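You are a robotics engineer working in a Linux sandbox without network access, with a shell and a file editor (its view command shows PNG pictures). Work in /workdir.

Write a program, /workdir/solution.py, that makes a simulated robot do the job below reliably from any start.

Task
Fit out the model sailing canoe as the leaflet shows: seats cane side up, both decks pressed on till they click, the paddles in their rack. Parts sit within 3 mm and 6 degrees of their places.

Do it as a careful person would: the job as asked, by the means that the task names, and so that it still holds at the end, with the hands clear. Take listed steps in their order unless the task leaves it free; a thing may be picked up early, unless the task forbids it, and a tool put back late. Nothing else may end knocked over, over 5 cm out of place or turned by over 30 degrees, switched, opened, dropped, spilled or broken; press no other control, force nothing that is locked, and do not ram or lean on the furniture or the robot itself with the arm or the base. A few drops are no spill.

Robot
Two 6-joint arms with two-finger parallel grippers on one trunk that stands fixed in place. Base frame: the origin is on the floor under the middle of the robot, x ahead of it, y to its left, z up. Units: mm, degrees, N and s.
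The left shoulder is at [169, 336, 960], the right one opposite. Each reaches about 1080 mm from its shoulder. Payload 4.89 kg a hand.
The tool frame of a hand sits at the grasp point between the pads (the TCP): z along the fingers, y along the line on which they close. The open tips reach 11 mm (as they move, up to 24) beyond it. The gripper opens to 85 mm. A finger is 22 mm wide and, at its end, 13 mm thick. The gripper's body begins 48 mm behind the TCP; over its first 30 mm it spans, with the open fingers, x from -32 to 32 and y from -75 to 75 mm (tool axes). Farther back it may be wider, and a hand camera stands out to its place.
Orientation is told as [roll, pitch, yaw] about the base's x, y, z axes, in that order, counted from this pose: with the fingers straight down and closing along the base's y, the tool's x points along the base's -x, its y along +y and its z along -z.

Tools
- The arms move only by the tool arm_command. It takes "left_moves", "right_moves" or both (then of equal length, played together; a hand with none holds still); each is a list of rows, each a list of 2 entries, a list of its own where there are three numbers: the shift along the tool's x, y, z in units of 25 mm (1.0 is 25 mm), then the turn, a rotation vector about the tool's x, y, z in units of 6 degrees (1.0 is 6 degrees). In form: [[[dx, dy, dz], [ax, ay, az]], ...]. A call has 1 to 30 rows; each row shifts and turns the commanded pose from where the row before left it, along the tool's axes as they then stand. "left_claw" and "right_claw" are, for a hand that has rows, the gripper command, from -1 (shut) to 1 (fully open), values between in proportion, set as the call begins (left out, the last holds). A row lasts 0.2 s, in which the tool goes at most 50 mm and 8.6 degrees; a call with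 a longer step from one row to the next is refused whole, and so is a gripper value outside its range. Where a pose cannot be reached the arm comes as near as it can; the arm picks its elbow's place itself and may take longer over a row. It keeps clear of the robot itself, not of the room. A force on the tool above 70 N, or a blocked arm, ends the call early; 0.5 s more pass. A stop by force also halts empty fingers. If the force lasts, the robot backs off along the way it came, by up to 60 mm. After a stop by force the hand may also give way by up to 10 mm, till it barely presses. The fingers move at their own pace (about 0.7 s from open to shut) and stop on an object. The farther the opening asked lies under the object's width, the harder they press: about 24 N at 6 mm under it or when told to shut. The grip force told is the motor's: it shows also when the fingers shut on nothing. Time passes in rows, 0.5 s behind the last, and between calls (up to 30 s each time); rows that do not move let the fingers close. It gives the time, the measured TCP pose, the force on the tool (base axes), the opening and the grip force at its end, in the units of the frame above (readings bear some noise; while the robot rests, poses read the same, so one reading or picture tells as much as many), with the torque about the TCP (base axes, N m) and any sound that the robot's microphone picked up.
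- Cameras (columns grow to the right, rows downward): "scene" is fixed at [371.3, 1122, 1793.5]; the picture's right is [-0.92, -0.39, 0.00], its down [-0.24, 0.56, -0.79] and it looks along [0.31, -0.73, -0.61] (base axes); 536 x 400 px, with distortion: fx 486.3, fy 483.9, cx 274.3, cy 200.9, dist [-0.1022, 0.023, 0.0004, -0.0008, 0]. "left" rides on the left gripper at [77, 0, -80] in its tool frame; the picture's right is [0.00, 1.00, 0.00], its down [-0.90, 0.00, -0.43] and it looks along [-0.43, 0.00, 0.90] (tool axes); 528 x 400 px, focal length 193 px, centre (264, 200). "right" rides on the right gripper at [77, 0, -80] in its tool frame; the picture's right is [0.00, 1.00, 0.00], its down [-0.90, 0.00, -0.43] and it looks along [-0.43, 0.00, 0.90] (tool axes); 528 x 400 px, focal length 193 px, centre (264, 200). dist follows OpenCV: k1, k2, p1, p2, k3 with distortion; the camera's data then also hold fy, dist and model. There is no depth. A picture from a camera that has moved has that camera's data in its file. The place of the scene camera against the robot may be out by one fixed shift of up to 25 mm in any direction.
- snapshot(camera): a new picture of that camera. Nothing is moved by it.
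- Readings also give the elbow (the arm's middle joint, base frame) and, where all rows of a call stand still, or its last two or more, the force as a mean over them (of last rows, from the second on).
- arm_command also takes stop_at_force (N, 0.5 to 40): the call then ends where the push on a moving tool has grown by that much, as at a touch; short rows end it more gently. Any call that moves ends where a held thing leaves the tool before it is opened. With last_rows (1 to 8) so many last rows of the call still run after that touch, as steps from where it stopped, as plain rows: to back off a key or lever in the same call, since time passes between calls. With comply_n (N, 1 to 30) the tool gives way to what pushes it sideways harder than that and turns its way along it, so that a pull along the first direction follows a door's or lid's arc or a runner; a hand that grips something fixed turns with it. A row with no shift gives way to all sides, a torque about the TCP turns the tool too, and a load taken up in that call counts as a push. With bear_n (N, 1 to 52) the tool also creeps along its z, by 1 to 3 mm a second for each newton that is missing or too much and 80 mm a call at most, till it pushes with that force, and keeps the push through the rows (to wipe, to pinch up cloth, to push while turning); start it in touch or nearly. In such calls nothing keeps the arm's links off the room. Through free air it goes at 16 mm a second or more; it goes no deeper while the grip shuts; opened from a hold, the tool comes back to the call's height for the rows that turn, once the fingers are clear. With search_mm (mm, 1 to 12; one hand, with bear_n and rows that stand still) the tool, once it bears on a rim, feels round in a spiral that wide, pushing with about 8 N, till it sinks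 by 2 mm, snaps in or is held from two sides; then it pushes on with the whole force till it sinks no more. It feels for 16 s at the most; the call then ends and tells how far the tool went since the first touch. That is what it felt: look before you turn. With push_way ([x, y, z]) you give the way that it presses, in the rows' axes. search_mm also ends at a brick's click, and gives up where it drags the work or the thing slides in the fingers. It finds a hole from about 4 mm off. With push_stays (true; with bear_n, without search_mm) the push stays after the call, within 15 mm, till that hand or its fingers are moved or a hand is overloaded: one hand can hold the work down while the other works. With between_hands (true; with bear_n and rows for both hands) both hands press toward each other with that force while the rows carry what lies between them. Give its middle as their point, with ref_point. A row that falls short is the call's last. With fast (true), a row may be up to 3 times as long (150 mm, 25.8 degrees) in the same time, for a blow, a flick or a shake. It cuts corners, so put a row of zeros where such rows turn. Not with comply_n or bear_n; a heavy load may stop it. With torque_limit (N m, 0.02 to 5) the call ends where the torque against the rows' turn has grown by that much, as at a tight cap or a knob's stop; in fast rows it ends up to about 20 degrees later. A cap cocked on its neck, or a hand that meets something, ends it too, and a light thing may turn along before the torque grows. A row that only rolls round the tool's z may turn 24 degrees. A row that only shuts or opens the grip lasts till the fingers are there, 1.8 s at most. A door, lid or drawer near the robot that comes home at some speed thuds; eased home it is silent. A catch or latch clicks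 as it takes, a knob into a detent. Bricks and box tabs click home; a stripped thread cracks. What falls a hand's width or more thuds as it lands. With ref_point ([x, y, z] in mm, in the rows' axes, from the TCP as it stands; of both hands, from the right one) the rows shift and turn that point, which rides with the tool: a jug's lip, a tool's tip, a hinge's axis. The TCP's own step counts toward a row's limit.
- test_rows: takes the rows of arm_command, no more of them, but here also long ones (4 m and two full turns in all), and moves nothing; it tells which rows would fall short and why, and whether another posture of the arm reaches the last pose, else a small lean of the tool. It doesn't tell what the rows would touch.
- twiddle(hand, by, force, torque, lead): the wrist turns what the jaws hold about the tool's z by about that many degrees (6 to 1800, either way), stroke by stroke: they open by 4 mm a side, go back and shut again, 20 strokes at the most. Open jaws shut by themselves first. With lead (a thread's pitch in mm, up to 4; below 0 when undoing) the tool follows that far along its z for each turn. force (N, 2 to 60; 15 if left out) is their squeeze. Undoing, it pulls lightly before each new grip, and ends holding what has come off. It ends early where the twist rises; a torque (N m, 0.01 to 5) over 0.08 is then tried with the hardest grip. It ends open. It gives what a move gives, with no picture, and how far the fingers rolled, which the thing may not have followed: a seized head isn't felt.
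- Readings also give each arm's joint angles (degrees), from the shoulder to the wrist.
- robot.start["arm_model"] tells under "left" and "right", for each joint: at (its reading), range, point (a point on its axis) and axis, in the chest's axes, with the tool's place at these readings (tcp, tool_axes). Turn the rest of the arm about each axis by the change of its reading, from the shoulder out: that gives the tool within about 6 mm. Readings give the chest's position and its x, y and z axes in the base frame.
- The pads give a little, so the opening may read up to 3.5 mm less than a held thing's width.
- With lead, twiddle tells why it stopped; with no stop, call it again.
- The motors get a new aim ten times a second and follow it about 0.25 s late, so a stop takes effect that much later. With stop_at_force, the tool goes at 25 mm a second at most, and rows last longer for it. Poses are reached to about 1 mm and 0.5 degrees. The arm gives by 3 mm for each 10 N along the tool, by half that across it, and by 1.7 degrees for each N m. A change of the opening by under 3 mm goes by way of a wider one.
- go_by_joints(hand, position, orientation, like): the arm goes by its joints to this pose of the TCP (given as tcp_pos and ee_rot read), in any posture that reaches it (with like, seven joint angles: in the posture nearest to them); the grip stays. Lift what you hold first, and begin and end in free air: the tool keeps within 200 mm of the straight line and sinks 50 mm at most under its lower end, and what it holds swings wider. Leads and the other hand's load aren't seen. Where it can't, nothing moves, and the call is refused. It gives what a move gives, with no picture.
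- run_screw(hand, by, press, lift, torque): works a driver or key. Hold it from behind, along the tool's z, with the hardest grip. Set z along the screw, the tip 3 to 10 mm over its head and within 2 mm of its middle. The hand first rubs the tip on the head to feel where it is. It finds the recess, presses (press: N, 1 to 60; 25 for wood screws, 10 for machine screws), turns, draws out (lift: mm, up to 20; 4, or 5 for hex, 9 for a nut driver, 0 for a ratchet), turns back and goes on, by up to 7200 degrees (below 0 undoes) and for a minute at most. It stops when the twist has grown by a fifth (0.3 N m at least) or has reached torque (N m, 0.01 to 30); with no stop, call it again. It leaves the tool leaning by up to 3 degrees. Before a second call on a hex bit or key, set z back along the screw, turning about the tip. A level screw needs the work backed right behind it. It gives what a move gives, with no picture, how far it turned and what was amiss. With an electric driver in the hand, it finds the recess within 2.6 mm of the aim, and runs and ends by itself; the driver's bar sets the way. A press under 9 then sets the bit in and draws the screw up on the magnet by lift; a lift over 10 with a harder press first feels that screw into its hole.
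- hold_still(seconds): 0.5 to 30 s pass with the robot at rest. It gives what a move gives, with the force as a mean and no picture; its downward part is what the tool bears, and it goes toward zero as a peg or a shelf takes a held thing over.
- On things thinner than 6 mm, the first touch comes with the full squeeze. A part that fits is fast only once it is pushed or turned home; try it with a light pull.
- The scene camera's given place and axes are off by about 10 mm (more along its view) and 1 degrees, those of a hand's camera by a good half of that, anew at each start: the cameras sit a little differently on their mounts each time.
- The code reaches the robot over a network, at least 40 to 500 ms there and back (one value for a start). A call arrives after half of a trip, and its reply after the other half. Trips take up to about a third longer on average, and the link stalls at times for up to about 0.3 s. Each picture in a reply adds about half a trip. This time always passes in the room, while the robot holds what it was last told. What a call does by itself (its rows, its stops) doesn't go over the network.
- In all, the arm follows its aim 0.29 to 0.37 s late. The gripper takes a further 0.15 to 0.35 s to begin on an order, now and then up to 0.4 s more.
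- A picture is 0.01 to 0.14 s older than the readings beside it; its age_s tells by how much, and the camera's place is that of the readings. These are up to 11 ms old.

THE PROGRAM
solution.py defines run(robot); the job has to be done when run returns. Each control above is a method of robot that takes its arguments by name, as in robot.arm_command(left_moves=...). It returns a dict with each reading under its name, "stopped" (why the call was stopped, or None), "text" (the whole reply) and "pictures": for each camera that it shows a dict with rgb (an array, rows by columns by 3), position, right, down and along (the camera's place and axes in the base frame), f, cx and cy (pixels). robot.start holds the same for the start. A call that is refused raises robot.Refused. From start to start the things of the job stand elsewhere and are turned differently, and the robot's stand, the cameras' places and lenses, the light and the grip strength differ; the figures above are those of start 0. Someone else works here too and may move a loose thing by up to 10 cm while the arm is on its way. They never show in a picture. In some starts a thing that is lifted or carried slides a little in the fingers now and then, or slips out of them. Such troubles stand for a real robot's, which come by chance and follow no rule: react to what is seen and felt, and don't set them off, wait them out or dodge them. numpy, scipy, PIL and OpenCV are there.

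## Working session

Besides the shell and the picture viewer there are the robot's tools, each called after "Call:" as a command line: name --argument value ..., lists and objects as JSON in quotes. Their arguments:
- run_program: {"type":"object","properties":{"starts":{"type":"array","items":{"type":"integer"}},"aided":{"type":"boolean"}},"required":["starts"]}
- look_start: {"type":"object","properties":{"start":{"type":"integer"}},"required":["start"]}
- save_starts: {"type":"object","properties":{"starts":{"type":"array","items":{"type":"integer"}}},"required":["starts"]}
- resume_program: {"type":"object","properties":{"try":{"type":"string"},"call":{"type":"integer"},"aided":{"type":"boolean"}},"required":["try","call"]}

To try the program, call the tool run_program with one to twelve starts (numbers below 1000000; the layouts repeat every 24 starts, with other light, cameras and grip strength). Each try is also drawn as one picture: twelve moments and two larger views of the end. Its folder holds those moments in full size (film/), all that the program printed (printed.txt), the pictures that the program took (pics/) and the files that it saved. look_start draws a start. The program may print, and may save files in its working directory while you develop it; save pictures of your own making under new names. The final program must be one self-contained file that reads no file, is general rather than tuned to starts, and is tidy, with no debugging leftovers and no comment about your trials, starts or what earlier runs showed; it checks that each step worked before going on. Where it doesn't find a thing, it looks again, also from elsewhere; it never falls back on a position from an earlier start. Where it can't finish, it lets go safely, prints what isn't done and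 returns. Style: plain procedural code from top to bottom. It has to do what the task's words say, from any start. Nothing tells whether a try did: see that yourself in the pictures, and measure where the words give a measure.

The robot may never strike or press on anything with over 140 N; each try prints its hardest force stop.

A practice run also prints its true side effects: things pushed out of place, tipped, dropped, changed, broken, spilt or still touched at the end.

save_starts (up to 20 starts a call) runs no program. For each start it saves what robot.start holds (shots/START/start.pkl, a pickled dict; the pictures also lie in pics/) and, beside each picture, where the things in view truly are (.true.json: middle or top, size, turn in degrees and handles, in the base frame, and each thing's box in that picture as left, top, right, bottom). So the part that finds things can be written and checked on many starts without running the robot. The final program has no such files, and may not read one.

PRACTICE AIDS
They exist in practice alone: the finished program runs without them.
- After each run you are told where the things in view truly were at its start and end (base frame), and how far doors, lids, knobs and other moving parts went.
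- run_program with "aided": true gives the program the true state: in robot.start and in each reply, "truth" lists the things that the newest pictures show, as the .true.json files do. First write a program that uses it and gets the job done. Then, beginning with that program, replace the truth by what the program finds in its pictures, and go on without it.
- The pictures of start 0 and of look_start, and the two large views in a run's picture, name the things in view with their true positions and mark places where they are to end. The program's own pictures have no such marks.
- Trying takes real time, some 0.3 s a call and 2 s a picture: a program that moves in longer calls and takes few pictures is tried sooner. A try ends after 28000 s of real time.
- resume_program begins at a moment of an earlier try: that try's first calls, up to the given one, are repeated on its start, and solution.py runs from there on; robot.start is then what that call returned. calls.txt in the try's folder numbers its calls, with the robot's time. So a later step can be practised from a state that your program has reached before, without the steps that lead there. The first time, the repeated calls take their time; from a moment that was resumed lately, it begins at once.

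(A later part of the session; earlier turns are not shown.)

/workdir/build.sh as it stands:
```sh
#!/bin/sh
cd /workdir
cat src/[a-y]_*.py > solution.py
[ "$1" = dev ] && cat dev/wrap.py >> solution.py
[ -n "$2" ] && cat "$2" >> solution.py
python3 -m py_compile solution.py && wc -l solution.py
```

```bash
cd /workdir; for s in 4 11 13 2 9 17; do echo "== $s"; grep -E '\*\*|tip [1-9]|=====|set down|   !' runs/032_start$s/log.txt | cut -c1-200 | sed -e "s/array(\[[^]]*\])//g"; done
```

```text
== 4
[ 196  360 p27] ===== floor board
[ 212  379 p30] ** side short seat [0.0, -0.0, -1.0] [0, np.float32(-1.0)]
[ 212  381 p30] plan short seat ('left', 'cost 8.5 w 26 open 38', , 'to', , 'tip 70')
[ 248  422 p33] set down [858.2   9.9 771.4]
[ 280  455 p36] ** underside is plain short seat
[ 280  455 p36] ** side short seat [-0.0, 0.0, -1.0] [0, np.float32(-1.0)]
[ 280  457 p36] plan short seat ('right', 'cost 8.5 w 26 open 38', , 'to', , 'tip 70')
[ 319  504 p39] set down [858.2   9.9 771.4]
[ 412  619 p50] ===== short seat
[ 485  713 p61] ===== yoke
[ 503  734 p64] ** side long seat [0.01, -0.0, -1.0] [0, np.float32(-1.0)]
[ 503  739 p64] plan long seat ('left', 'cost 9.2 w 26 open 38', , 'to', , 'tip 100')
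[ 540  787 p67] set down [858.2   9.9 780.2]
[ 556  810 p70] ** side long seat [-0.0, -0.0, -1.0] [0, np.float32(-1.0)]
[ 556  811 p70] plan long seat ('right', 'cost 8.2 w 26 open 38', , 'to', , 'tip 70')
[ 604  869 p73] set down [858.2   9.9 779.1]
[ 629  896 p76] ** underside is plain long seat
[ 629  896 p76] ** side long seat [0.01, -0.0, -1.0] [0, np.float32(-1.0)]
[ 629  897 p76] plan long seat ('right', 'cost 8.2 w 26 open 38', , 'to', , 'tip 70')
[ 677  948 p79] set down [858.2   9.9 779.1]
[ 767 1060 p90] ===== long seat
== 11
[ 187  345 p27] ===== floor board
[ 203  367 p30] ** side short seat [-0.29, -0.24, -0.93] [0, np.float32(-1.0)]
[ 203  369 p30] plan short seat ('left', 'cost 8.7 w 26 open 38', , 'to', , 'tip 70')
[ 244  418 p33] set down [878.1  89.9 771.2]
[ 316  533 p44] ** fallen short seat found (, [-0.0, 0.01, 1.0]) truth None
[ 353  567 p47] ** underside is plain short seat
[ 353  567 p47] ** side short seat [0.0, 0.0, -1.0] [0, np.float32(-1.0)]
[ 353  579 p47] plan short seat ('left', 'cost 8.2 w 26 open 38', , 'to', , 'tip 100')
[ 398  633 p50] set down [858.1   9.9 772. ]
[ 424  664 p53] ** side short seat [-0.0, 0.0, -1.0] [0, np.float32(-1.0)]
[ 424  666 p53] plan short seat ('left', 'cost 10.7 w 26 open 38', , 'to', , 'tip 70')
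[ 474  718 p56] set down [858.1   9.9 771.2]
[ 567  843 p67] ===== short seat
[ 631  924 p78] ===== yoke
[ 646  942 p81] ** side long seat [-0.0, 0.01, -1.0] [0, np.float32(-1.0)]
[ 646  944 p81] plan long seat ('left', 'cost 13.8 w 26 open 38', , 'to', , 'tip 70')
[ 687  991 p84] set down [858.1   9.9 778.9]
[ 712 1020 p87] ** underside is plain long seat
[ 712 1021 p87] ** side long seat [0.0, 0.0, -1.0] [0, np.float32(-1.0)]
[ 712 1022 p87] plan long seat ('left', 'cost 11.1 w 26 open 38', , 'to', , 'tip 70')
[ 761 1074 p90] set down [858.1   9.9 778.9]
[ 806 1125 p94] ** seems moved long seat
[ 806 1125 p94] ** take failed long seat gap 37.8
[ 872 1230 p105] ** fallen long seat found (, [0.0, 0.01, 1.0]) truth None
[ 967 1353 p116] ===== long seat
== 13
[ 202  375 p27] ===== floor board
[ 219  393 p30] ** side short seat [0.0, -0.0, -1.0] [0, np.float32(-1.0)]
[ 219  399 p30] plan short seat ('left', 'cost 8.5 w 26 open 38', , 'to', , 'tip 100')
[ 246  427 p33]    ! left [] ['stopped in row 16 (left hand): the held thing left the tool; the commanded pose is now the measured one'] gap 0.1 [871.3, 313.3, 856.6]
[ 246  427 p33] ** travel failed left [858.4  26.7 830.2] [871.3 313.3 856.6]
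[ 248  429 p33] ** DROPPED short seat [870.7 312.9 926.6]
[ 248  429 p33] set down [857.8  10.6 772.2]
[ 327  555 p44] ** fallen short seat found (, [0.0, 0.0, 1.0]) truth None
[ 362  591 p47] ** underside is plain short seat
[ 362  591 p47] ** side short seat [0.0, -0.01, -1.0] [0, np.float32(-1.0)]
[ 362  593 p47] plan short seat ('left', 'cost 12.5 w 26 open 38', , 'to', , 'tip 70')
[ 386  623 p50]    ! left [] ['stopped in row 7 (left hand): the held thing left the tool; the commanded pose is now the measured one'] gap 0.0 [784.3, 300.5, 846.0]
[ 386  623 p50] ** travel failed left [858.1  41.1 822.1] [784.3 300.5 846. ]
[ 388  625 p50] ** DROPPED short seat [785.4 301.2 916.2]
[ 388  625 p50] set down [857.8  10.6 771.5]
[ 461  739 p61] ** fallen short seat found (, [-0.0, 0.0, 1.0]) truth None
[ 493  778 p64] ** side short seat [0.0, 0.0, -1.0] [0, np.float32(-1.0)]
[ 493  780 p64] plan short seat ('left', 'cost 9.6 w 26 open 38', , 'to', , 'tip 70')
[ 530  830 p67] set down [857.8  10.6 771.5]
[ 624  941 p78] ===== short seat
[ 698 1043 p89] ===== yoke
[ 716 1062 p92] ** side long seat [0.0, 0.0, -1.0] [0, np.float32(-1.0)]
[ 716 1070 p92] plan long seat ('left', 'cost 9.1 w 26 open 38', , 'to', , 'tip 100')
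[ 756 1117 p95] set down [857.8  10.6 780.3]
[ 774 1143 p98] ** side long seat [-0.0, -0.0, -1.0] [0, np.float32(-1.0)]
[ 774 1144 p98] plan long seat ('left', 'cost 11.2 w 26 open 38', , 'to', , 'tip 70')
[ 815 1194 p101] set down [857.8  10.6 779.1]
[ 846 1228 p104] ** underside is plain long seat
[ 846 1228 p104] ** side long seat [0.01, 0.0, -1.0] [0, np.float32(-1.0)]
[ 846 1231 p104] plan long seat ('left', 'cost 11.1 w 26 open 38', , 'to', , 'tip 70')
[ 898 1285 p107] set down [857.8  10.6 779.1]
[ 993 1425 p118] ===== long seat
== 2
[  59   85 p11] ** no route right [ 681.6 -252.   890. ] [ 681.6 -271.9  904.9]
[  67  104 p11] ** no route right [ 681.6 -252.   890. ] [ 681.2 -271.   928.6]
[  67  104 p11] ** travel failed right [ 681.6 -252.   890. ] [ 681.2 -271.   928.6]
[ 218  365 p24] set down [ 858.  -180.4  744.5]
[ 281  445 p35] ===== floor board
[ 304  467 p38] ** side short seat [0.0, -0.0, -1.0] [0, np.float32(-1.0)]
[ 304  470 p38] plan short seat ('left', 'cost 9.8 w 26 open 38', , 'to', , 'tip 70')
[ 341  509 p41] set down [ 918.  -120.4  771.3]
[ 372  545 p44] ** underside is plain short seat
[ 372  545 p44] ** side short seat [-0.0, 0.0, -1.0] [0, np.float32(-1.0)]
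[ 372  548 p44] plan short seat ('left', 'cost 12.8 w 26 open 38', , 'to', , 'tip 70')
[ 421  605 p47] set down [ 918.  -120.4  771.3]
[ 509  713 p58] ===== short seat
[ 577  807 p69] ===== yoke
[ 594  827 p72] ** side long seat [0.0, -0.0, -1.0] [0, np.float32(-1.0)]
[ 594  837 p72] plan long seat ('right', 'cost 9.8 w 26 open 38', , 'to', , 'tip 135')
[ 647  888 p75] set down [ 918.  -120.4  771.2]
[ 663  908 p78] ** side long seat [-0.0, -0.0, -1.0] [0, np.float32(-1.0)]
[ 663  915 p78] plan long seat ('right', 'cost 8.7 w 26 open 38', , 'to', , 'tip 100')
[ 707  961 p81] set down [ 918.  -140.4  780.1]
[ 724  987 p84] ** side long seat [0.01, 0.0, -1.0] [0, np.float32(-1.0)]
[ 724  989 p84] plan long seat ('right', 'cost 8.5 w 26 open 38', , 'to', , 'tip 70')
[ 769 1038 p87] set down [ 918.  -140.4  779. ]
[ 791 1065 p90] ** underside is plain long seat
[ 791 1065 p90] ** side long seat [0.0, -0.0, -1.0] [0, np.float32(-1.0)]
[ 791 1067 p90] plan long seat ('right', 'cost 8.8 w 26 open 38', , 'to', , 'tip 70')
[ 813 1116 p93] ** no route right [ 917.8 -154.4  842.6] [881.5 -76.8 797.6]
[ 838 1159 p93] ** no route right [ 917.8 -154.4  842.6] [882.3 -77.2 822.3]
[ 838 1159 p93] ** travel failed right [ 917.8 -154.4  842.6] [882.3 -77.2 822.3]
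[ 870 1192 p93] set down [ 938.  -200.4  779. ]
[ 945 1301 p104] ** fallen long seat found (, [-0.0, 0.0, 1.0]) truth None
[1029 1418 p115] ===== long seat
== 9
[ 196  350 p27] ===== floor board
[ 216  371 p30] ** side short seat [0.4, 0.11, -0.91] [0, np.float32(-1.0)]
[ 216  373 p30] plan short seat ('left', 'cost 8.5 w 26 open 38', , 'to', , 'tip 70')
[ 236  401 p33] ** no route left [883.7 145.2 830.2] [855.6 390.2 819.1]
[ 247  417 p33] ** no route left [883.7 145.2 830.2] [854.9 391.1 843.8]
[ 247  417 p33] ** travel failed left [883.7 145.2 830.2] [854.9 391.1 843.8]
[ 267  437 p33] set down [918.1  20.3 771.1]
[ 354  561 p44] ** fallen short seat found (, [-0.0, -0.0, 1.0]) truth None
[ 397  604 p47] ** underside is plain short seat
[ 397  604 p47] ** side short seat [0.0, 0.01, -1.0] [0, np.float32(-1.0)]
[ 397  605 p47] plan short seat ('left', 'cost 8.5 w 26 open 38', , 'to', , 'tip 70')
[ 428  639 p49]    ! left ['stop_at_force'] ['stopped in row 10 (left hand): the held thing left the tool; the commanded pose is now the measured one'] gap 0.0 [909.8, 74.3, 798.2]
[ 430  641 p49] ** DROPPED short seat [908.8  74.8 867.6]
[ 430  641 p49] ** take failed short seat gap 0.0
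[ 512  764 p60] ** fallen short seat found (, [0.01, 0.0, 1.0]) truth None
[ 554  812 p63] ** side short seat [0.0, -0.0, -1.0] [0, np.float32(-1.0)]
[ 554  814 p63] plan short seat ('left', 'cost 8.5 w 26 open 38', , 'to', , 'tip 70')
[ 586  844 p65]    ! left ['stop_at_force'] ['stopped in row 9 (left hand): the held thing left the tool; the commanded pose is now the measured one'] gap 0.0 [911.2, 79.0, 797.0]
[ 588  846 p65] ** DROPPED short seat [911.8  77.3 866. ]
[ 588  846 p65] ** take failed short seat gap 0.0
[ 677  977 p76] ** fallen short seat found (, [-0.0, 0.01, 1.0]) truth None
[ 719 1021 p79] ** side short seat [0.0, -0.01, -1.0] [0, np.float32(-1.0)]
[ 719 1023 p79] plan short seat ('left', 'cost 8.5 w 26 open 38', , 'to', , 'tip 70')
[ 770 1075 p82] set down [858.1  60.3 771.1]
[ 871 1195 p93] ===== short seat
[ 943 1283 p104] ===== yoke
[ 958 1304 p107] ** side long seat [-0.0, 0.0, -1.0] [0, np.float32(-1.0)]
[ 958 1306 p107] plan long seat ('left', 'cost 17.0 w 26 open 38', , 'to', , 'tip 70')
[1004 1372 p110] set down [918.1  20.3 778.7]
[1086 1491 p121] ** fallen long seat found (, [-0.0, -0.0, 1.0]) truth None
[1131 1531 p124] ** underside is plain long seat
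[1131 1531 p124] ** side long seat [-0.0, 0.0, -1.0] [0, np.float32(-1.0)]
[1131 1533 p124] plan long seat ('left', 'cost 9.2 w 26 open 38', , 'to', , 'tip 70')
[1182 1587 p127] set down [858.1  60.3 778.7]
[1244 1645 p133]    ! left [] ['stopped in row 4 (left hand): the held thing left the tool; the commanded pose is now the measured one'] gap 0.1 [860.9, 96.9, 827.4]
[1244 1645 p133] ** travel failed left [699.9   2.2 864.2] [860.9  96.9 827.4]
[1244 1645 p133] ** insert failed
[1246 1646 p133] ** DROPPED long seat [858.7  97.5 898.5]
[1318 1740 p144] ** fallen long seat found (, [-0.0, 0.0, -1.0]) truth None
[1406 1808 p155] ===== long seat
== 17
[ 203  356 p22] set down [857.8  40.1 745.2]
[ 281  459 p33] ===== floor board
[ 302  483 p36] ** side short seat [-0.0, 0.01, -1.0] [0, np.float32(-1.0)]
[ 302  484 p36] plan short seat ('left', 'cost 10.4 w 26 open 38', , 'to', , 'tip 70')
[ 341  527 p39] set down [857.8  60.1 771.5]
[ 366  555 p42] ** underside is plain short seat
[ 366  556 p42] ** side short seat [-0.0, 0.0, -1.0] [0, np.float32(-1.0)]
[ 366  558 p42] plan short seat ('left', 'cost 10.1 w 26 open 38', , 'to', , 'tip 70')
[ 412  610 p45] set down [857.8  60.1 771.5]
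[ 506  724 p56] ===== short seat
[ 565  814 p67] ===== yoke
[ 580  833 p70] ** side long seat [-0.0, -0.01, -1.0] [0, np.float32(-1.0)]
[ 580  840 p70] plan long seat ('left', 'cost 9.4 w 26 open 38', , 'to', , 'tip 135')
[ 619  884 p73] set down [857.8  60.1 771.5]
[ 637  905 p76] ** side long seat [-0.01, 0.0, -1.0] [0, np.float32(-1.0)]
[ 637  907 p76] plan long seat ('left', 'cost 11.4 w 26 open 38', , 'to', , 'tip 70')
[ 677  949 p79] set down [857.8  60.1 779.2]
[ 703  985 p82] ** underside is plain long seat
[ 703  985 p82] ** side long seat [0.0, -0.0, -1.0] [0, np.float32(-1.0)]
[ 703  988 p82] plan long seat ('left', 'cost 10.2 w 26 open 38', , 'to', , 'tip 70')
[ 750 1043 p85] set down [857.8  60.1 779.2]
[ 835 1152 p96] ===== long seat
```

```bash
cd /workdir && cat dev/ends.py; export OMP_NUM_THREADS=1 OPENBLAS_NUM_THREADS=1; python3 dev/ends.py 032; ls runs/032_start9 | head -8; ls runs/032_start9/pics | tail -5; ls runs/032_start9/film
```

```text
# ends.py RUN : the last hand-camera view of the canoe in each try
from lib import *
ims=[]
for d in sorted(glob.glob('/workdir/runs/%03d_start*'%int(sys.argv[1])),key=lambda d:int(d.split('start')[-1])):
    k=len(glob.glob(d+'/v*.pkl'))-int(os.environ.get('B',2));w,v=rv(d,k)
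    P=project(w,v,moved(w['poses']['hull'],box((-50,100),(-230,230),(0,110))))[0];c=(P.min(0)+P.max(0))/2
    a=project(w,v,moved(w['poses']['hull'],[(20,-200,70),(20,200,70)]))[0];ang=np.degrees(np.arctan2(*(a[1]-a[0])[::-1]));sc=400/np.linalg.norm(a[1]-a[0])
    M=cv2.getRotationMatrix2D(tuple(map(float,a.mean(0))),float(ang),float(sc));M[:,2]+=(260,140)-a.mean(0)
    ims.append(label(cv2.warpAffine(np.uint8(v['rgb'])[...,::-1].copy(),M,(520,280),flags=cv2.INTER_CUBIC),d.split('start')[-1]))
cv2.imwrite('/tmp/a.png',tile(ims,3))
calls.txt
film
film.png
log.txt
pics
printed.txt
solution.py
v000.pkl
484_left.png
488_left.json
488_left.png
490_left.json
490_left.png
00_0s.png
01_38s.png
02_73s.png
03_149s.png
04_209s.png
05_331s.png
06_420s.png
07_608s.png
08_871s.png
09_1143s.png
10_1270s.png
11_1414s.png
```

```bash
cd /workdir && export OMP_NUM_THREADS=1 OPENBLAS_NUM_THREADS=1; B=1 python3 dev/ends.py 032
```

```text
(no output)
```

View /tmp/a.png

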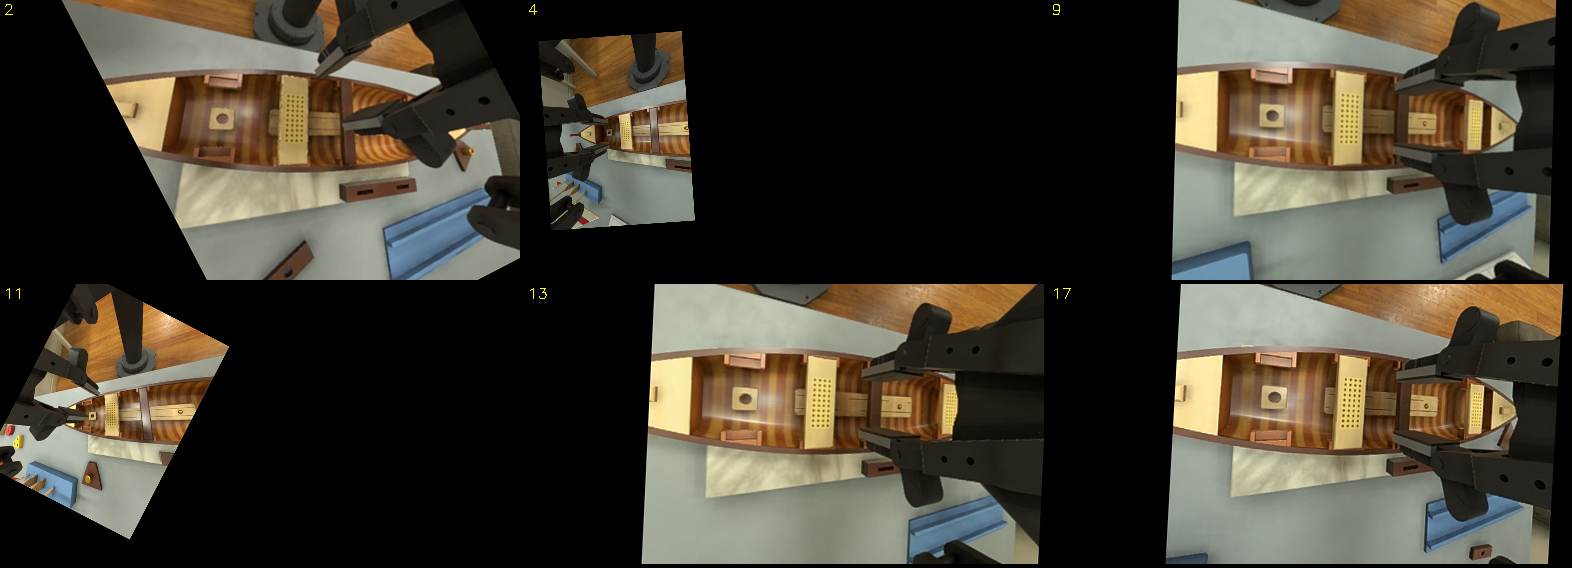

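```bash
cd /workdir && cp -r src old/src_033 && ./build.sh && grep -n -i -E 'truth|aided|debug|pickle|open\(|start [0-9]|trial|earlier run|TODO' solution.py; grep -n "print(" solution.py; python3 -m pyflakes solution.py 2>/dev/null; sed -n 1,24p solution.py; awk 'length>160' solution.py | wc -l
```

```text
1979 solution.py
1976:        print("A call was refused:", refusal)
1979:    print("Not fitted: " + ", ".join(missing) if missing else "The canoe is fitted out.")
"""Fits out the model sailing canoe, in the order of its leaflet.

Every thing on the table has a small model made of convex solids. The hand cameras find each
model by its colours and then fit its edges; a planner picks grips and paths that the arms can
reach and that touch nothing. Lengths are in mm, angles in degrees, poses are 4 x 4 matrices.
"""
import functools
import itertools
import re

import cv2
import numpy as np
from scipy.spatial import ConvexHull, cKDTree
from scipy.spatial.transform import Rotation


# ---------------------------------------------------------------- poses

def shift(x=0.0, y=0.0, z=0.0):
    pose = np.eye(4)
    pose[:3, 3] = x, y, z
    return pose


0
```

Call:
run_program --starts '[136,137,138,139,140,141,142,143,144,145,146,147]'

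```text
start 136: the program ran to its end; ended at 1065 s after 435 calls; force stops 0; side effects: none; picture: runs/033_start136/film.png
truly, at the start (base frame, mm): short seat middle [788.0, 385.0, 744.0], turned 93.0 degrees; carrying yoke middle [909.0, 173.0, 760.0], turned -89.0 degrees; long seat middle [909.0, 115.0, 760.0], turned -89.0 degrees; mast thwart middle [888.0, 15.0, 744.0], turned 23.0 degrees; floor board middle [932.0, -43.0, 744.0], turned 102.0 degrees; mast middle [944.0, -218.0, 838.0], turned -94.0 degrees; pennant middle [931.0, -420.0, 783.0], turned 86.0 degrees; paddle middle [938.0, -316.0, 811.0], turned -4.0 degrees; paddle middle [935.0, -357.0, 811.0], turned -4.0 degrees; bow deck middle [700.0, -379.0, 752.0], turned -22.0 degrees; stern deck middle [807.0, 295.0, 752.0], turned 75.0 degrees; canoe hull middle [722.0, -40.0, 789.0], turned -90.0 degrees; parts block middle [938.0, -318.0, 751.0], turned -94.0 degrees; wooden triangle middle [804.0, -575.0, 748.0], turned -42.0 degrees
truly, at the end (base frame, mm): short seat middle [698.0, 72.0, 813.0], turned 90.0 degrees; carrying yoke middle [698.0, -40.0, 813.0], turned -90.0 degrees; long seat middle [698.0, -98.0, 813.0], turned -90.0 degrees; mast thwart middle [698.0, -158.0, 813.0], turned 90.0 degrees; floor board middle [698.0, -40.0, 784.0], turned 90.0 degrees; mast middle [697.0, -104.0, 872.0], turned -90.0 degrees; pennant middle [697.0, 154.0, 860.0], turned -89.0 degrees; paddle middle [780.0, 8.0, 826.0], turned 90.0 degrees; paddle middle [781.0, 72.0, 826.0], turned 90.0 degrees; bow deck middle [698.0, -219.0, 826.0], turned -90.0 degrees; stern deck middle [698.0, 139.0, 826.0], turned -90.0 degrees
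The canoe is fitted out.

start 137: the program ran to its end; ended at 1189 s after 471 calls; force stops 0; side effects: none; picture: runs/033_start137/film.png
truly, at the start (base frame, mm): short seat middle [888.0, 501.0, 744.0], turned 111.0 degrees; carrying yoke middle [895.0, 270.0, 760.0], turned -88.0 degrees; long seat middle [896.0, 212.0, 760.0], turned -88.0 degrees; mast thwart middle [981.0, 326.0, 744.0], turned 169.0 degrees; floor board middle [987.0, -201.0, 744.0], turned 101.0 degrees; mast middle [881.0, -120.0, 838.0], turned -97.0 degrees; pennant middle [855.0, -320.0, 783.0], turned 83.0 degrees; paddle middle [869.0, -217.0, 811.0], turned -7.0 degrees; paddle middle [863.0, -258.0, 811.0], turned -7.0 degrees; bow deck middle [689.0, -267.0, 752.0], turned 108.0 degrees; stern deck middle [763.0, 403.0, 752.0], turned -125.0 degrees; parts block middle [868.0, -219.0, 751.0], turned -97.0 degrees; canoe hull middle [722.0, 60.0, 789.0], turned -90.0 degrees; wooden triangle middle [804.0, -475.0, 748.0], turned -42.0 degrees
truly, at the end (base frame, mm): short seat middle [698.0, 172.0, 813.0], turned 90.0 degrees; carrying yoke middle [698.0, 60.0, 813.0], turned -90.0 degrees; long seat middle [698.0, 2.0, 813.0], turned -90.0 degrees; mast thwart middle [698.0, -58.0, 813.0], turned 90.0 degrees; floor board middle [698.0, 60.0, 784.0], turned 90.0 degrees; mast middle [697.0, -4.0, 872.0], turned -90.0 degrees; pennant middle [698.0, 254.0, 860.0], turned -90.0 degrees; paddle middle [778.0, 108.0, 826.0], turned -90.0 degrees; paddle middle [780.0, 172.0, 826.0], turned 90.0 degrees; bow deck middle [698.0, -119.0, 826.0], turned -91.0 degrees; stern deck middle [698.0, 239.0, 826.0], turned -90.0 degrees
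The canoe is fitted out.

start 138: the program ran to its end; ended at 1926 s after 704 calls; force stops 0; side effects: none; picture: runs/033_start138/film.png
truly, at the start (base frame, mm): short seat middle [801.0, 442.0, 744.0], turned -109.0 degrees; carrying yoke middle [904.0, 241.0, 760.0], turned -96.0 degrees; long seat middle [898.0, 184.0, 760.0], turned -96.0 degrees; mast thwart middle [957.0, 378.0, 755.0], turned -39.0 degrees; floor board middle [841.0, 14.0, 744.0], turned 101.0 degrees; mast middle [876.0, -203.0, 838.0], turned -68.0 degrees; pennant middle [952.0, -391.0, 783.0], turned 112.0 degrees; paddle middle [913.0, -294.0, 811.0], turned 22.0 degrees; paddle middle [928.0, -332.0, 811.0], turned 22.0 degrees; bow deck middle [652.0, -382.0, 752.0], turned -139.0 degrees; stern deck middle [931.0, -22.0, 752.0], turned -75.0 degrees; parts rest middle [909.0, 286.0, 748.0], turned -96.0 degrees; canoe hull middle [722.0, 10.0, 789.0], turned -90.0 degrees
truly, at the end (base frame, mm): short seat middle [698.0, 122.0, 813.0], turned -90.0 degrees; carrying yoke middle [698.0, 10.0, 813.0], turned -90.0 degrees; long seat middle [698.0, -48.0, 813.0], turned -90.0 degrees; mast thwart middle [698.0, -107.0, 813.0], turned -90.0 degrees; floor board middle [698.0, 10.0, 784.0], turned 90.0 degrees; mast middle [699.0, -54.0, 872.0], turned -90.0 degrees; pennant middle [878.0, 14.0, 742.0], turned 2.0 degrees; paddle middle [781.0, 58.0, 826.0], turned 90.0 degrees; paddle middle [780.0, 122.0, 826.0], turned 90.0 degrees; bow deck middle [698.0, -169.0, 826.0], turned -89.0 degrees; stern deck middle [698.0, 189.0, 826.0], turned -89.0 degrees
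Not fitted: pennant

start 139: the program ran to its end; ended at 1602 s after 758 calls; force stops 0; side effects: none; picture: runs/033_start139/film.png
truly, at the start (base frame, mm): short seat middle [824.0, 308.0, 757.0], turned -133.0 degrees; carrying yoke middle [873.0, 182.0, 760.0], turned -83.0 degrees; long seat middle [879.0, 125.0, 760.0], turned -83.0 degrees; mast thwart middle [854.0, 65.0, 744.0], turned -119.0 degrees; floor board middle [930.0, -125.0, 744.0], turned -20.0 degrees; mast middle [858.0, -267.0, 838.0], turned -78.0 degrees; pennant middle [899.0, -465.0, 783.0], turned 102.0 degrees; paddle middle [878.0, -363.0, 811.0], turned 11.0 degrees; paddle middle [886.0, -403.0, 811.0], turned 11.0 degrees; bow deck middle [660.0, -345.0, 752.0], turned -21.0 degrees; stern deck middle [987.0, 366.0, 752.0], turned -144.0 degrees; parts block middle [879.0, -365.0, 751.0], turned -79.0 degrees; wooden triangle middle [804.0, -575.0, 748.0], turned -42.0 degrees; canoe hull middle [722.0, -40.0, 789.0], turned -90.0 degrees; wooden circle middle [750.0, -690.0, 748.0], turned -90.0 degrees
truly, at the end (base frame, mm): short seat middle [698.0, 72.0, 813.0], turned -90.0 degrees; carrying yoke middle [698.0, -40.0, 813.0], turned -90.0 degrees; long seat middle [698.0, -98.0, 813.0], turned -90.0 degrees; mast thwart middle [698.0, -157.0, 813.0], turned -90.0 degrees; floor board middle [698.0, -40.0, 784.0], turned 90.0 degrees; mast middle [699.0, -104.0, 872.0], turned -91.0 degrees; pennant middle [698.0, 154.0, 860.0], turned -90.0 degrees; paddle middle [780.0, 8.0, 826.0], turned 91.0 degrees; paddle middle [782.0, 72.0, 826.0], turned 90.0 degrees; bow deck middle [698.0, -219.0, 826.0], turned -91.0 degrees; stern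 deck middle [698.0, 139.0, 826.0], turned -90.0 degrees
The canoe is fitted out.

start 140: the program ran to its end; ended at 1047 s after 424 calls; force stops 0; side effects: none; picture: runs/033_start140/film.png
truly, at the start (base frame, mm): short seat middle [853.0, 92.0, 744.0], turned 143.0 degrees; carrying yoke middle [904.0, 218.0, 760.0], turned -88.0 degrees; long seat middle [906.0, 160.0, 760.0], turned -88.0 degrees; mast thwart middle [965.0, 54.0, 744.0], turned -10.0 degrees; floor board middle [895.0, -103.0, 744.0], turned 165.0 degrees; mast middle [882.0, -275.0, 838.0], turned -81.0 degrees; pennant middle [912.0, -475.0, 783.0], turned 99.0 degrees; paddle middle [897.0, -372.0, 811.0], turned 8.0 degrees; paddle middle [903.0, -412.0, 811.0], turned 8.0 degrees; bow deck middle [769.0, -342.0, 752.0], turned -128.0 degrees; stern deck middle [1031.0, 365.0, 752.0], turned -84.0 degrees; canoe hull middle [722.0, -40.0, 789.0], turned -90.0 degrees; parts rest middle [903.0, 263.0, 748.0], turned -88.0 degrees; parts block middle [897.0, -374.0, 751.0], turned -82.0 degrees
truly, at the end (base frame, mm): short seat middle [698.0, 72.0, 813.0], turned 90.0 degrees; carrying yoke middle [698.0, -40.0, 813.0], turned -90.0 degrees; long seat middle [698.0, -98.0, 813.0], turned -90.0 degrees; mast thwart middle [698.0, -157.0, 813.0], turned -90.0 degrees; floor board middle [698.0, -41.0, 784.0], turned -90.0 degrees; mast middle [698.0, -104.0, 872.0], turned -90.0 degrees; pennant middle [698.0, 153.0, 860.0], turned -90.0 degrees; paddle middle [781.0, 8.0, 826.0], turned -90.0 degrees; paddle middle [781.0, 72.0, 826.0], turned 90.0 degrees; bow deck middle [698.0, -219.0, 826.0], turned -91.0 degrees; stern deck middle [698.0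, 139.0, 826.0], turned -90.0 degrees
The canoe is fitted out.

start 141: the program ran to its end; ended at 1049 s after 458 calls; force stops 0; side effects: none; picture: runs/033_start141/film.png
truly, at the start (base frame, mm): short seat middle [679.0, 325.0, 744.0], turned -108.0 degrees; carrying yoke middle [899.0, 253.0, 760.0], turned -104.0 degrees; long seat middle [885.0, 197.0, 760.0], turned -104.0 degrees; mast thwart middle [906.0, -6.0, 744.0], turned -78.0 degrees; floor board middle [951.0, -189.0, 744.0], turned -68.0 degrees; mast middle [858.0, -213.0, 838.0], turned -95.0 degrees; pennant middle [842.0, -415.0, 783.0], turned 85.0 degrees; paddle middle [850.0, -311.0, 811.0], turned -5.0 degrees; paddle middle [847.0, -352.0, 811.0], turned -5.0 degrees; bow deck middle [701.0, -377.0, 752.0], turned -76.0 degrees; stern deck middle [932.0, 76.0, 752.0], turned -92.0 degrees; canoe hull middle [722.0, 10.0, 789.0], turned -90.0 degrees; parts block middle [850.0, -313.0, 751.0], turned -95.0 degrees; wooden triangle middle [804.0, -525.0, 748.0], turned -42.0 degrees
truly, at the end (base frame, mm): short seat middle [698.0, 122.0, 813.0], turned -90.0 degrees; carrying yoke middle [697.0, 10.0, 813.0], turned -90.0 degrees; long seat middle [698.0, -48.0, 813.0], turned -90.0 degrees; mast thwart middle [698.0, -108.0, 813.0], turned -90.0 degrees; floor board middle [698.0, 10.0, 784.0], turned -90.0 degrees; mast middle [698.0, -54.0, 872.0], turned -90.0 degrees; pennant middle [698.0, 204.0, 860.0], turned -90.0 degrees; paddle middle [781.0, 58.0, 826.0], turned -90.0 degrees; paddle middle [779.0, 122.0, 826.0], turned 90.0 degrees; bow deck middle [698.0, -169.0, 826.0], turned -90.0 degrees; stern deck middle [698.0, 189.0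, 826.0], turned -90.0 degrees
The canoe is fitted out.

start 142: the program ran to its end; ended at 1038 s after 441 calls; force stops 0; side effects: none; picture: runs/033_start142/film.png
truly, at the start (base frame, mm): short seat middle [835.0, 456.0, 744.0], turned 71.0 degrees; carrying yoke middle [880.0, 230.0, 760.0], turned -90.0 degrees; long seat middle [881.0, 172.0, 760.0], turned -90.0 degrees; mast thwart middle [905.0, 441.0, 747.0], turned -153.0 degrees; floor board middle [932.0, 42.0, 744.0], turned 111.0 degrees; mast middle [919.0, -199.0, 838.0], turned -108.0 degrees; paddle middle [889.0, -292.0, 811.0], turned -18.0 degrees; paddle middle [876.0, -331.0, 811.0], turned -18.0 degrees; bow deck middle [668.0, -348.0, 752.0], turned -138.0 degrees; stern deck middle [710.0, 424.0, 752.0], turned 45.0 degrees; canoe hull middle [722.0, 10.0, 789.0], turned -90.0 degrees; parts rest middle [880.0, 275.0, 748.0], turned -90.0 degrees; parts block middle [888.0, -294.0, 751.0], turned -108.0 degrees
truly, at the end (base frame, mm): short seat middle [698.0, 122.0, 813.0], turned 90.0 degrees; carrying yoke middle [697.0, 10.0, 813.0], turned -90.0 degrees; long seat middle [698.0, -48.0, 813.0], turned -90.0 degrees; mast thwart middle [698.0, -107.0, 813.0], turned 90.0 degrees; floor board middle [698.0, 10.0, 784.0], turned 90.0 degrees; mast middle [698.0, -54.0, 872.0], turned -90.0 degrees; pennant middle [698.0, 203.0, 860.0], turned -90.0 degrees; paddle middle [781.0, 58.0, 826.0], turned -90.0 degrees; paddle middle [781.0, 122.0, 826.0], turned 90.0 degrees; bow deck middle [698.0, -169.0, 826.0], turned -90.0 degrees; stern deck middle [698.0, 189.0, 826.0], turned -90.0 degrees
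The canoe is fitted out.

start 143: the program ran to its end; ended at 1002 s after 420 calls; force stops 0; side effects: none; picture: runs/033_start143/film.png
truly, at the start (base frame, mm): short seat middle [901.0, 404.0, 744.0], turned -73.0 degrees; carrying yoke middle [918.0, 190.0, 760.0], turned -96.0 degrees; long seat middle [911.0, 132.0, 760.0], turned -96.0 degrees; mast thwart middle [888.0, 23.0, 744.0], turned 167.0 degrees; floor board middle [971.0, -88.0, 744.0], turned -71.0 degrees; mast middle [973.0, -252.0, 838.0], turned -116.0 degrees; pennant middle [883.0, -433.0, 783.0], turned 64.0 degrees; paddle middle [930.0, -339.0, 811.0], turned -26.0 degrees; paddle middle [911.0, -376.0, 811.0], turned -26.0 degrees; bow deck middle [695.0, -411.0, 752.0], turned 173.0 degrees; stern deck middle [747.0, 322.0, 752.0], turned -5.0 degrees; canoe hull middle [722.0, -40.0, 789.0], turned -90.0 degrees; parts block middle [929.0, -341.0, 751.0], turned -116.0 degrees; wooden triangle middle [804.0, -575.0, 748.0], turned -42.0 degrees
truly, at the end (base frame, mm): short seat middle [698.0, 72.0, 813.0], turned -90.0 degrees; carrying yoke middle [698.0, -40.0, 813.0], turned -90.0 degrees; long seat middle [698.0, -98.0, 813.0], turned -90.0 degrees; mast thwart middle [698.0, -157.0, 813.0], turned 90.0 degrees; floor board middle [698.0, -40.0, 784.0], turned -90.0 degrees; mast middle [697.0, -104.0, 872.0], turned -90.0 degrees; pennant middle [698.0, 153.0, 860.0], turned -90.0 degrees; paddle middle [778.0, 8.0, 826.0], turned -90.0 degrees; paddle middle [780.0, 72.0, 826.0], turned 90.0 degrees; bow deck middle [698.0, -219.0, 826.0], turned -90.0 degrees; stern deck middle [698.0, 139.0, 826.0], turned -90.0 degrees
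The canoe is fitted out.

start 144: the program ran to its end; ended at 1330 s after 533 calls; force stops 0; side effects: none; picture: runs/033_start144/film.png
truly, at the start (base frame, mm): short seat middle [967.0, 407.0, 748.0], turned -2.0 degrees; carrying yoke middle [918.0, 244.0, 760.0], turned -91.0 degrees; long seat middle [916.0, 186.0, 760.0], turned -91.0 degrees; mast thwart middle [828.0, 408.0, 744.0], turned 172.0 degrees; floor board middle [937.0, -67.0, 744.0], turned -46.0 degrees; mast middle [904.0, -250.0, 838.0], turned -73.0 degrees; pennant middle [962.0, -443.0, 783.0], turned 107.0 degrees; paddle middle [932.0, -344.0, 811.0], turned 17.0 degrees; paddle middle [944.0, -383.0, 811.0], turned 17.0 degrees; bow deck middle [749.0, -311.0, 752.0], turned -83.0 degrees; stern deck middle [737.0, 325.0, 752.0], turned -76.0 degrees; parts rest middle [919.0, 289.0, 748.0], turned -91.0 degrees; canoe hull middle [772.0, 10.0, 789.0], turned -90.0 degrees
truly, at the end (base frame, mm): short seat middle [748.0, 122.0, 813.0], turned -90.0 degrees; carrying yoke middle [748.0, 10.0, 813.0], turned -90.0 degrees; long seat middle [748.0, -48.0, 813.0], turned -90.0 degrees; mast thwart middle [748.0, -107.0, 813.0], turned 90.0 degrees; floor board middle [748.0, 11.0, 784.0], turned -90.0 degrees; mast middle [747.0, -54.0, 872.0], turned -90.0 degrees; pennant middle [748.0, 204.0, 860.0], turned -89.0 degrees; paddle middle [831.0, 58.0, 826.0], turned 90.0 degrees; paddle middle [832.0, 122.0, 826.0], turned 90.0 degrees; bow deck middle [748.0, -169.0, 826.0], turned -90.0 degrees; stern deck middle [748.0, 189.0, 826.0], turned -90.0 degrees
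The canoe is fitted out.

start 145: the program ran to its end; ended at 967 s after 420 calls; force stops 0; side effects: none; picture: runs/033_start145/film.png
truly, at the start (base frame, mm): short seat middle [938.0, 329.0, 744.0], turned 96.0 degrees; carrying yoke middle [894.0, 126.0, 760.0], turned -92.0 degrees; long seat middle [892.0, 68.0, 760.0], turned -92.0 degrees; mast thwart middle [800.0, 277.0, 744.0], turned -178.0 degrees; floor board middle [897.0, -63.0, 744.0], turned -41.0 degrees; mast middle [916.0, -216.0, 838.0], turned -86.0 degrees; pennant middle [931.0, -417.0, 783.0], turned 94.0 degrees; paddle middle [923.0, -313.0, 811.0], turned 4.0 degrees; paddle middle [926.0, -354.0, 811.0], turned 4.0 degrees; bow deck middle [764.0, -407.0, 752.0], turned -180.0 degrees; stern deck middle [699.0, 197.0, 752.0], turned 79.0 degrees; canoe hull middle [722.0, -90.0, 789.0], turned -90.0 degrees
truly, at the end (base frame, mm): short seat middle [698.0, 22.0, 813.0], turned 90.0 degrees; carrying yoke middle [698.0, -90.0, 813.0], turned -91.0 degrees; long seat middle [698.0, -148.0, 813.0], turned -90.0 degrees; mast thwart middle [698.0, -207.0, 813.0], turned 90.0 degrees; floor board middle [698.0, -90.0, 784.0], turned -90.0 degrees; mast middle [698.0, -154.0, 872.0], turned -89.0 degrees; pennant middle [698.0, 104.0, 860.0], turned -90.0 degrees; paddle middle [780.0, -42.0, 826.0], turned 89.0 degrees; paddle middle [778.0, 22.0, 826.0], turned 90.0 degrees; bow deck middle [698.0, -269.0, 826.0], turned -89.0 degrees; stern deck middle [698.0, 89.0, 826.0], turned -90.0 degrees
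The canoe is fitted out.

start 146: the program ran to its end; ended at 1378 s after 482 calls; force stops 0; side effects: none; picture: runs/033_start146/film.png
truly, at the start (base frame, mm): short seat middle [919.0, 274.0, 744.0], turned 40.0 degrees; carrying yoke middle [873.0, 60.0, 760.0], turned -84.0 degrees; long seat middle [878.0, 2.0, 760.0], turned -84.0 degrees; mast thwart middle [882.0, -117.0, 753.0], turned -26.0 degrees; floor board middle [918.0, -148.0, 744.0], turned -56.0 degrees; mast middle [848.0, -311.0, 838.0], turned -88.0 degrees; pennant middle [857.0, -513.0, 783.0], turned 92.0 degrees; paddle middle [853.0, -409.0, 811.0], turned 2.0 degrees; paddle middle [854.0, -450.0, 811.0], turned 2.0 degrees; bow deck middle [1045.0, -546.0, 752.0], turned 37.0 degrees; stern deck middle [737.0, 183.0, 752.0], turned 43.0 degrees; parts block middle [853.0, -411.0, 751.0], turned -88.0 degrees; canoe hull middle [722.0, -140.0, 789.0], turned -90.0 degrees; wooden triangle middle [804.0, -675.0, 748.0], turned -42.0 degrees
truly, at the end (base frame, mm): short seat middle [698.0, -28.0, 813.0], turned 90.0 degrees; carrying yoke middle [698.0, -140.0, 813.0], turned -90.0 degrees; long seat middle [699.0, -198.0, 813.0], turned -90.0 degrees; mast thwart middle [698.0, -258.0, 813.0], turned -90.0 degrees; floor board middle [698.0, -140.0, 784.0], turned -90.0 degrees; mast middle [698.0, -204.0, 872.0], turned -90.0 degrees; pennant middle [698.0, 54.0, 860.0], turned -90.0 degrees; paddle middle [779.0, -92.0, 826.0], turned -90.0 degrees; paddle middle [780.0, -28.0, 826.0], turned 90.0 degrees; bow deck middle [698.0, -319.0, 826.0], turned -90.0 degrees; stern deck middle [698.0, 39.0, 826.0], turned -90.0 degrees
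The canoe is fitted out.

start 147: the program ran to its end; ended at 1184 s after 433 calls; force stops 0; side effects: none; picture: runs/033_start147/film.png
truly, at the start (base frame, mm): short seat middle [867.0, 20.0, 753.0], turned -47.0 degrees; carrying yoke middle [909.0, 236.0, 760.0], turned -92.0 degrees; long seat middle [907.0, 178.0, 760.0], turned -92.0 degrees; mast thwart middle [792.0, 255.0, 744.0], turned 55.0 degrees; floor board middle [894.0, -20.0, 744.0], turned -58.0 degrees; mast middle [891.0, -247.0, 838.0], turned -85.0 degrees; pennant middle [908.0, -448.0, 783.0], turned 95.0 degrees; paddle middle [899.0, -344.0, 811.0], turned 5.0 degrees; paddle middle [903.0, -385.0, 811.0], turned 5.0 degrees; bow deck middle [773.0, -355.0, 752.0], turned 130.0 degrees; stern deck middle [736.0, 364.0, 752.0], turned 11.0 degrees; canoe hull middle [722.0, -40.0, 789.0], turned -90.0 degrees; parts block middle [900.0, -347.0, 751.0], turned -85.0 degrees; wooden triangle middle [804.0, -575.0, 748.0], turned -42.0 degrees
truly, at the end (base frame, mm): short seat middle [698.0, 72.0, 813.0], turned 90.0 degrees; carrying yoke middle [698.0, -40.0, 813.0], turned -90.0 degrees; long seat middle [698.0, -98.0, 813.0], turned -90.0 degrees; mast thwart middle [698.0, -158.0, 813.0], turned 90.0 degrees; floor board middle [698.0, -40.0, 784.0], turned -90.0 degrees; mast middle [699.0, -104.0, 872.0], turned -90.0 degrees; pennant middle [698.0, 154.0, 860.0], turned -91.0 degrees; paddle middle [780.0, 8.0, 826.0], turned -90.0 degrees; paddle middle [781.0, 72.0, 826.0], turned 90.0 degrees; bow deck middle [698.0, -219.0, 826.0], turned -90.0 degrees; stern deck middle [698.0, 139.0, 826.0], turned -89.0 degrees
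The canoe is fitted out.
```

```bash
cd /workdir; ls runs/033_start138; head -c 1500 runs/033_start138/calls.txt; echo; wc -l runs/033_start138/calls.txt; ls runs/033_start138/pics | wc -l
```

```text
calls.txt
film
film.png
pics
printed.txt
solution.py
1 3.7 s arm_command
2 3.9 s snapshot
3 6.3 s arm_command
4 6.5 s snapshot
5 9.7 s arm_command
6 9.8 s snapshot
7 12.3 s arm_command
8 12.5 s snapshot
9 17.4 s arm_command
10 21.0 s arm_command
11 21.1 s snapshot
12 23.6 s arm_command
13 23.8 s snapshot
14 26.9 s arm_command
15 27.0 s snapshot
16 29.5 s arm_command
17 29.7 s snapshot
18 39.7 s arm_command
19 39.8 s snapshot
20 44.0 s arm_command
21 44.2 s snapshot
22 48.3 s arm_command
23 48.6 s snapshot
24 52.9 s arm_command
25 53.0 s snapshot
26 59.9 s arm_command
27 64.6 s arm_command
28 64.7 s snapshot
29 68.9 s arm_command
30 69.0 s snapshot
31 73.1 s arm_command
32 73.2 s snapshot
33 77.5 s arm_command
34 77.7 s snapshot
35 112.3 s arm_command
36 112.5 s snapshot
37 119.7 s arm_command
38 121.1 s arm_command
39 121.2 s snapshot
40 127.3 s arm_command
41 133.0 s arm_command
42 133.1 s snapshot
43 140.7 s arm_command
44 147.6 s arm_command
45 149.0 s arm_command
46 149.1 s snapshot
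47 151.2 s arm_command
48 153.8 s arm_command
49 155.8 s arm_command
50 155.9 s snapshot
51 158.9 s arm_command
52 159.1 s snapshot
53 163.9 s arm_command
54 164.1 s snapshot
55 166.9 s arm_command
56 167.1 s snapshot
57 169.3 s arm_command
58 170.7 s arm_command
59 172.2 s arm_command
60 173.6 s arm_command
61 176.4 s arm_command
62 179.2 s arm_command
63 179.3 s snapshot
64 182.1 s arm_command
65 184.9 s arm_command
66 186.8 s arm_command
67 186.9 s snapshot
68 193.2 s arm_command
69 193.4 s snapshot
70 198.6 s arm_command
71 198.7 s snapshot

704 runs/033_start138/calls.txt
464
```

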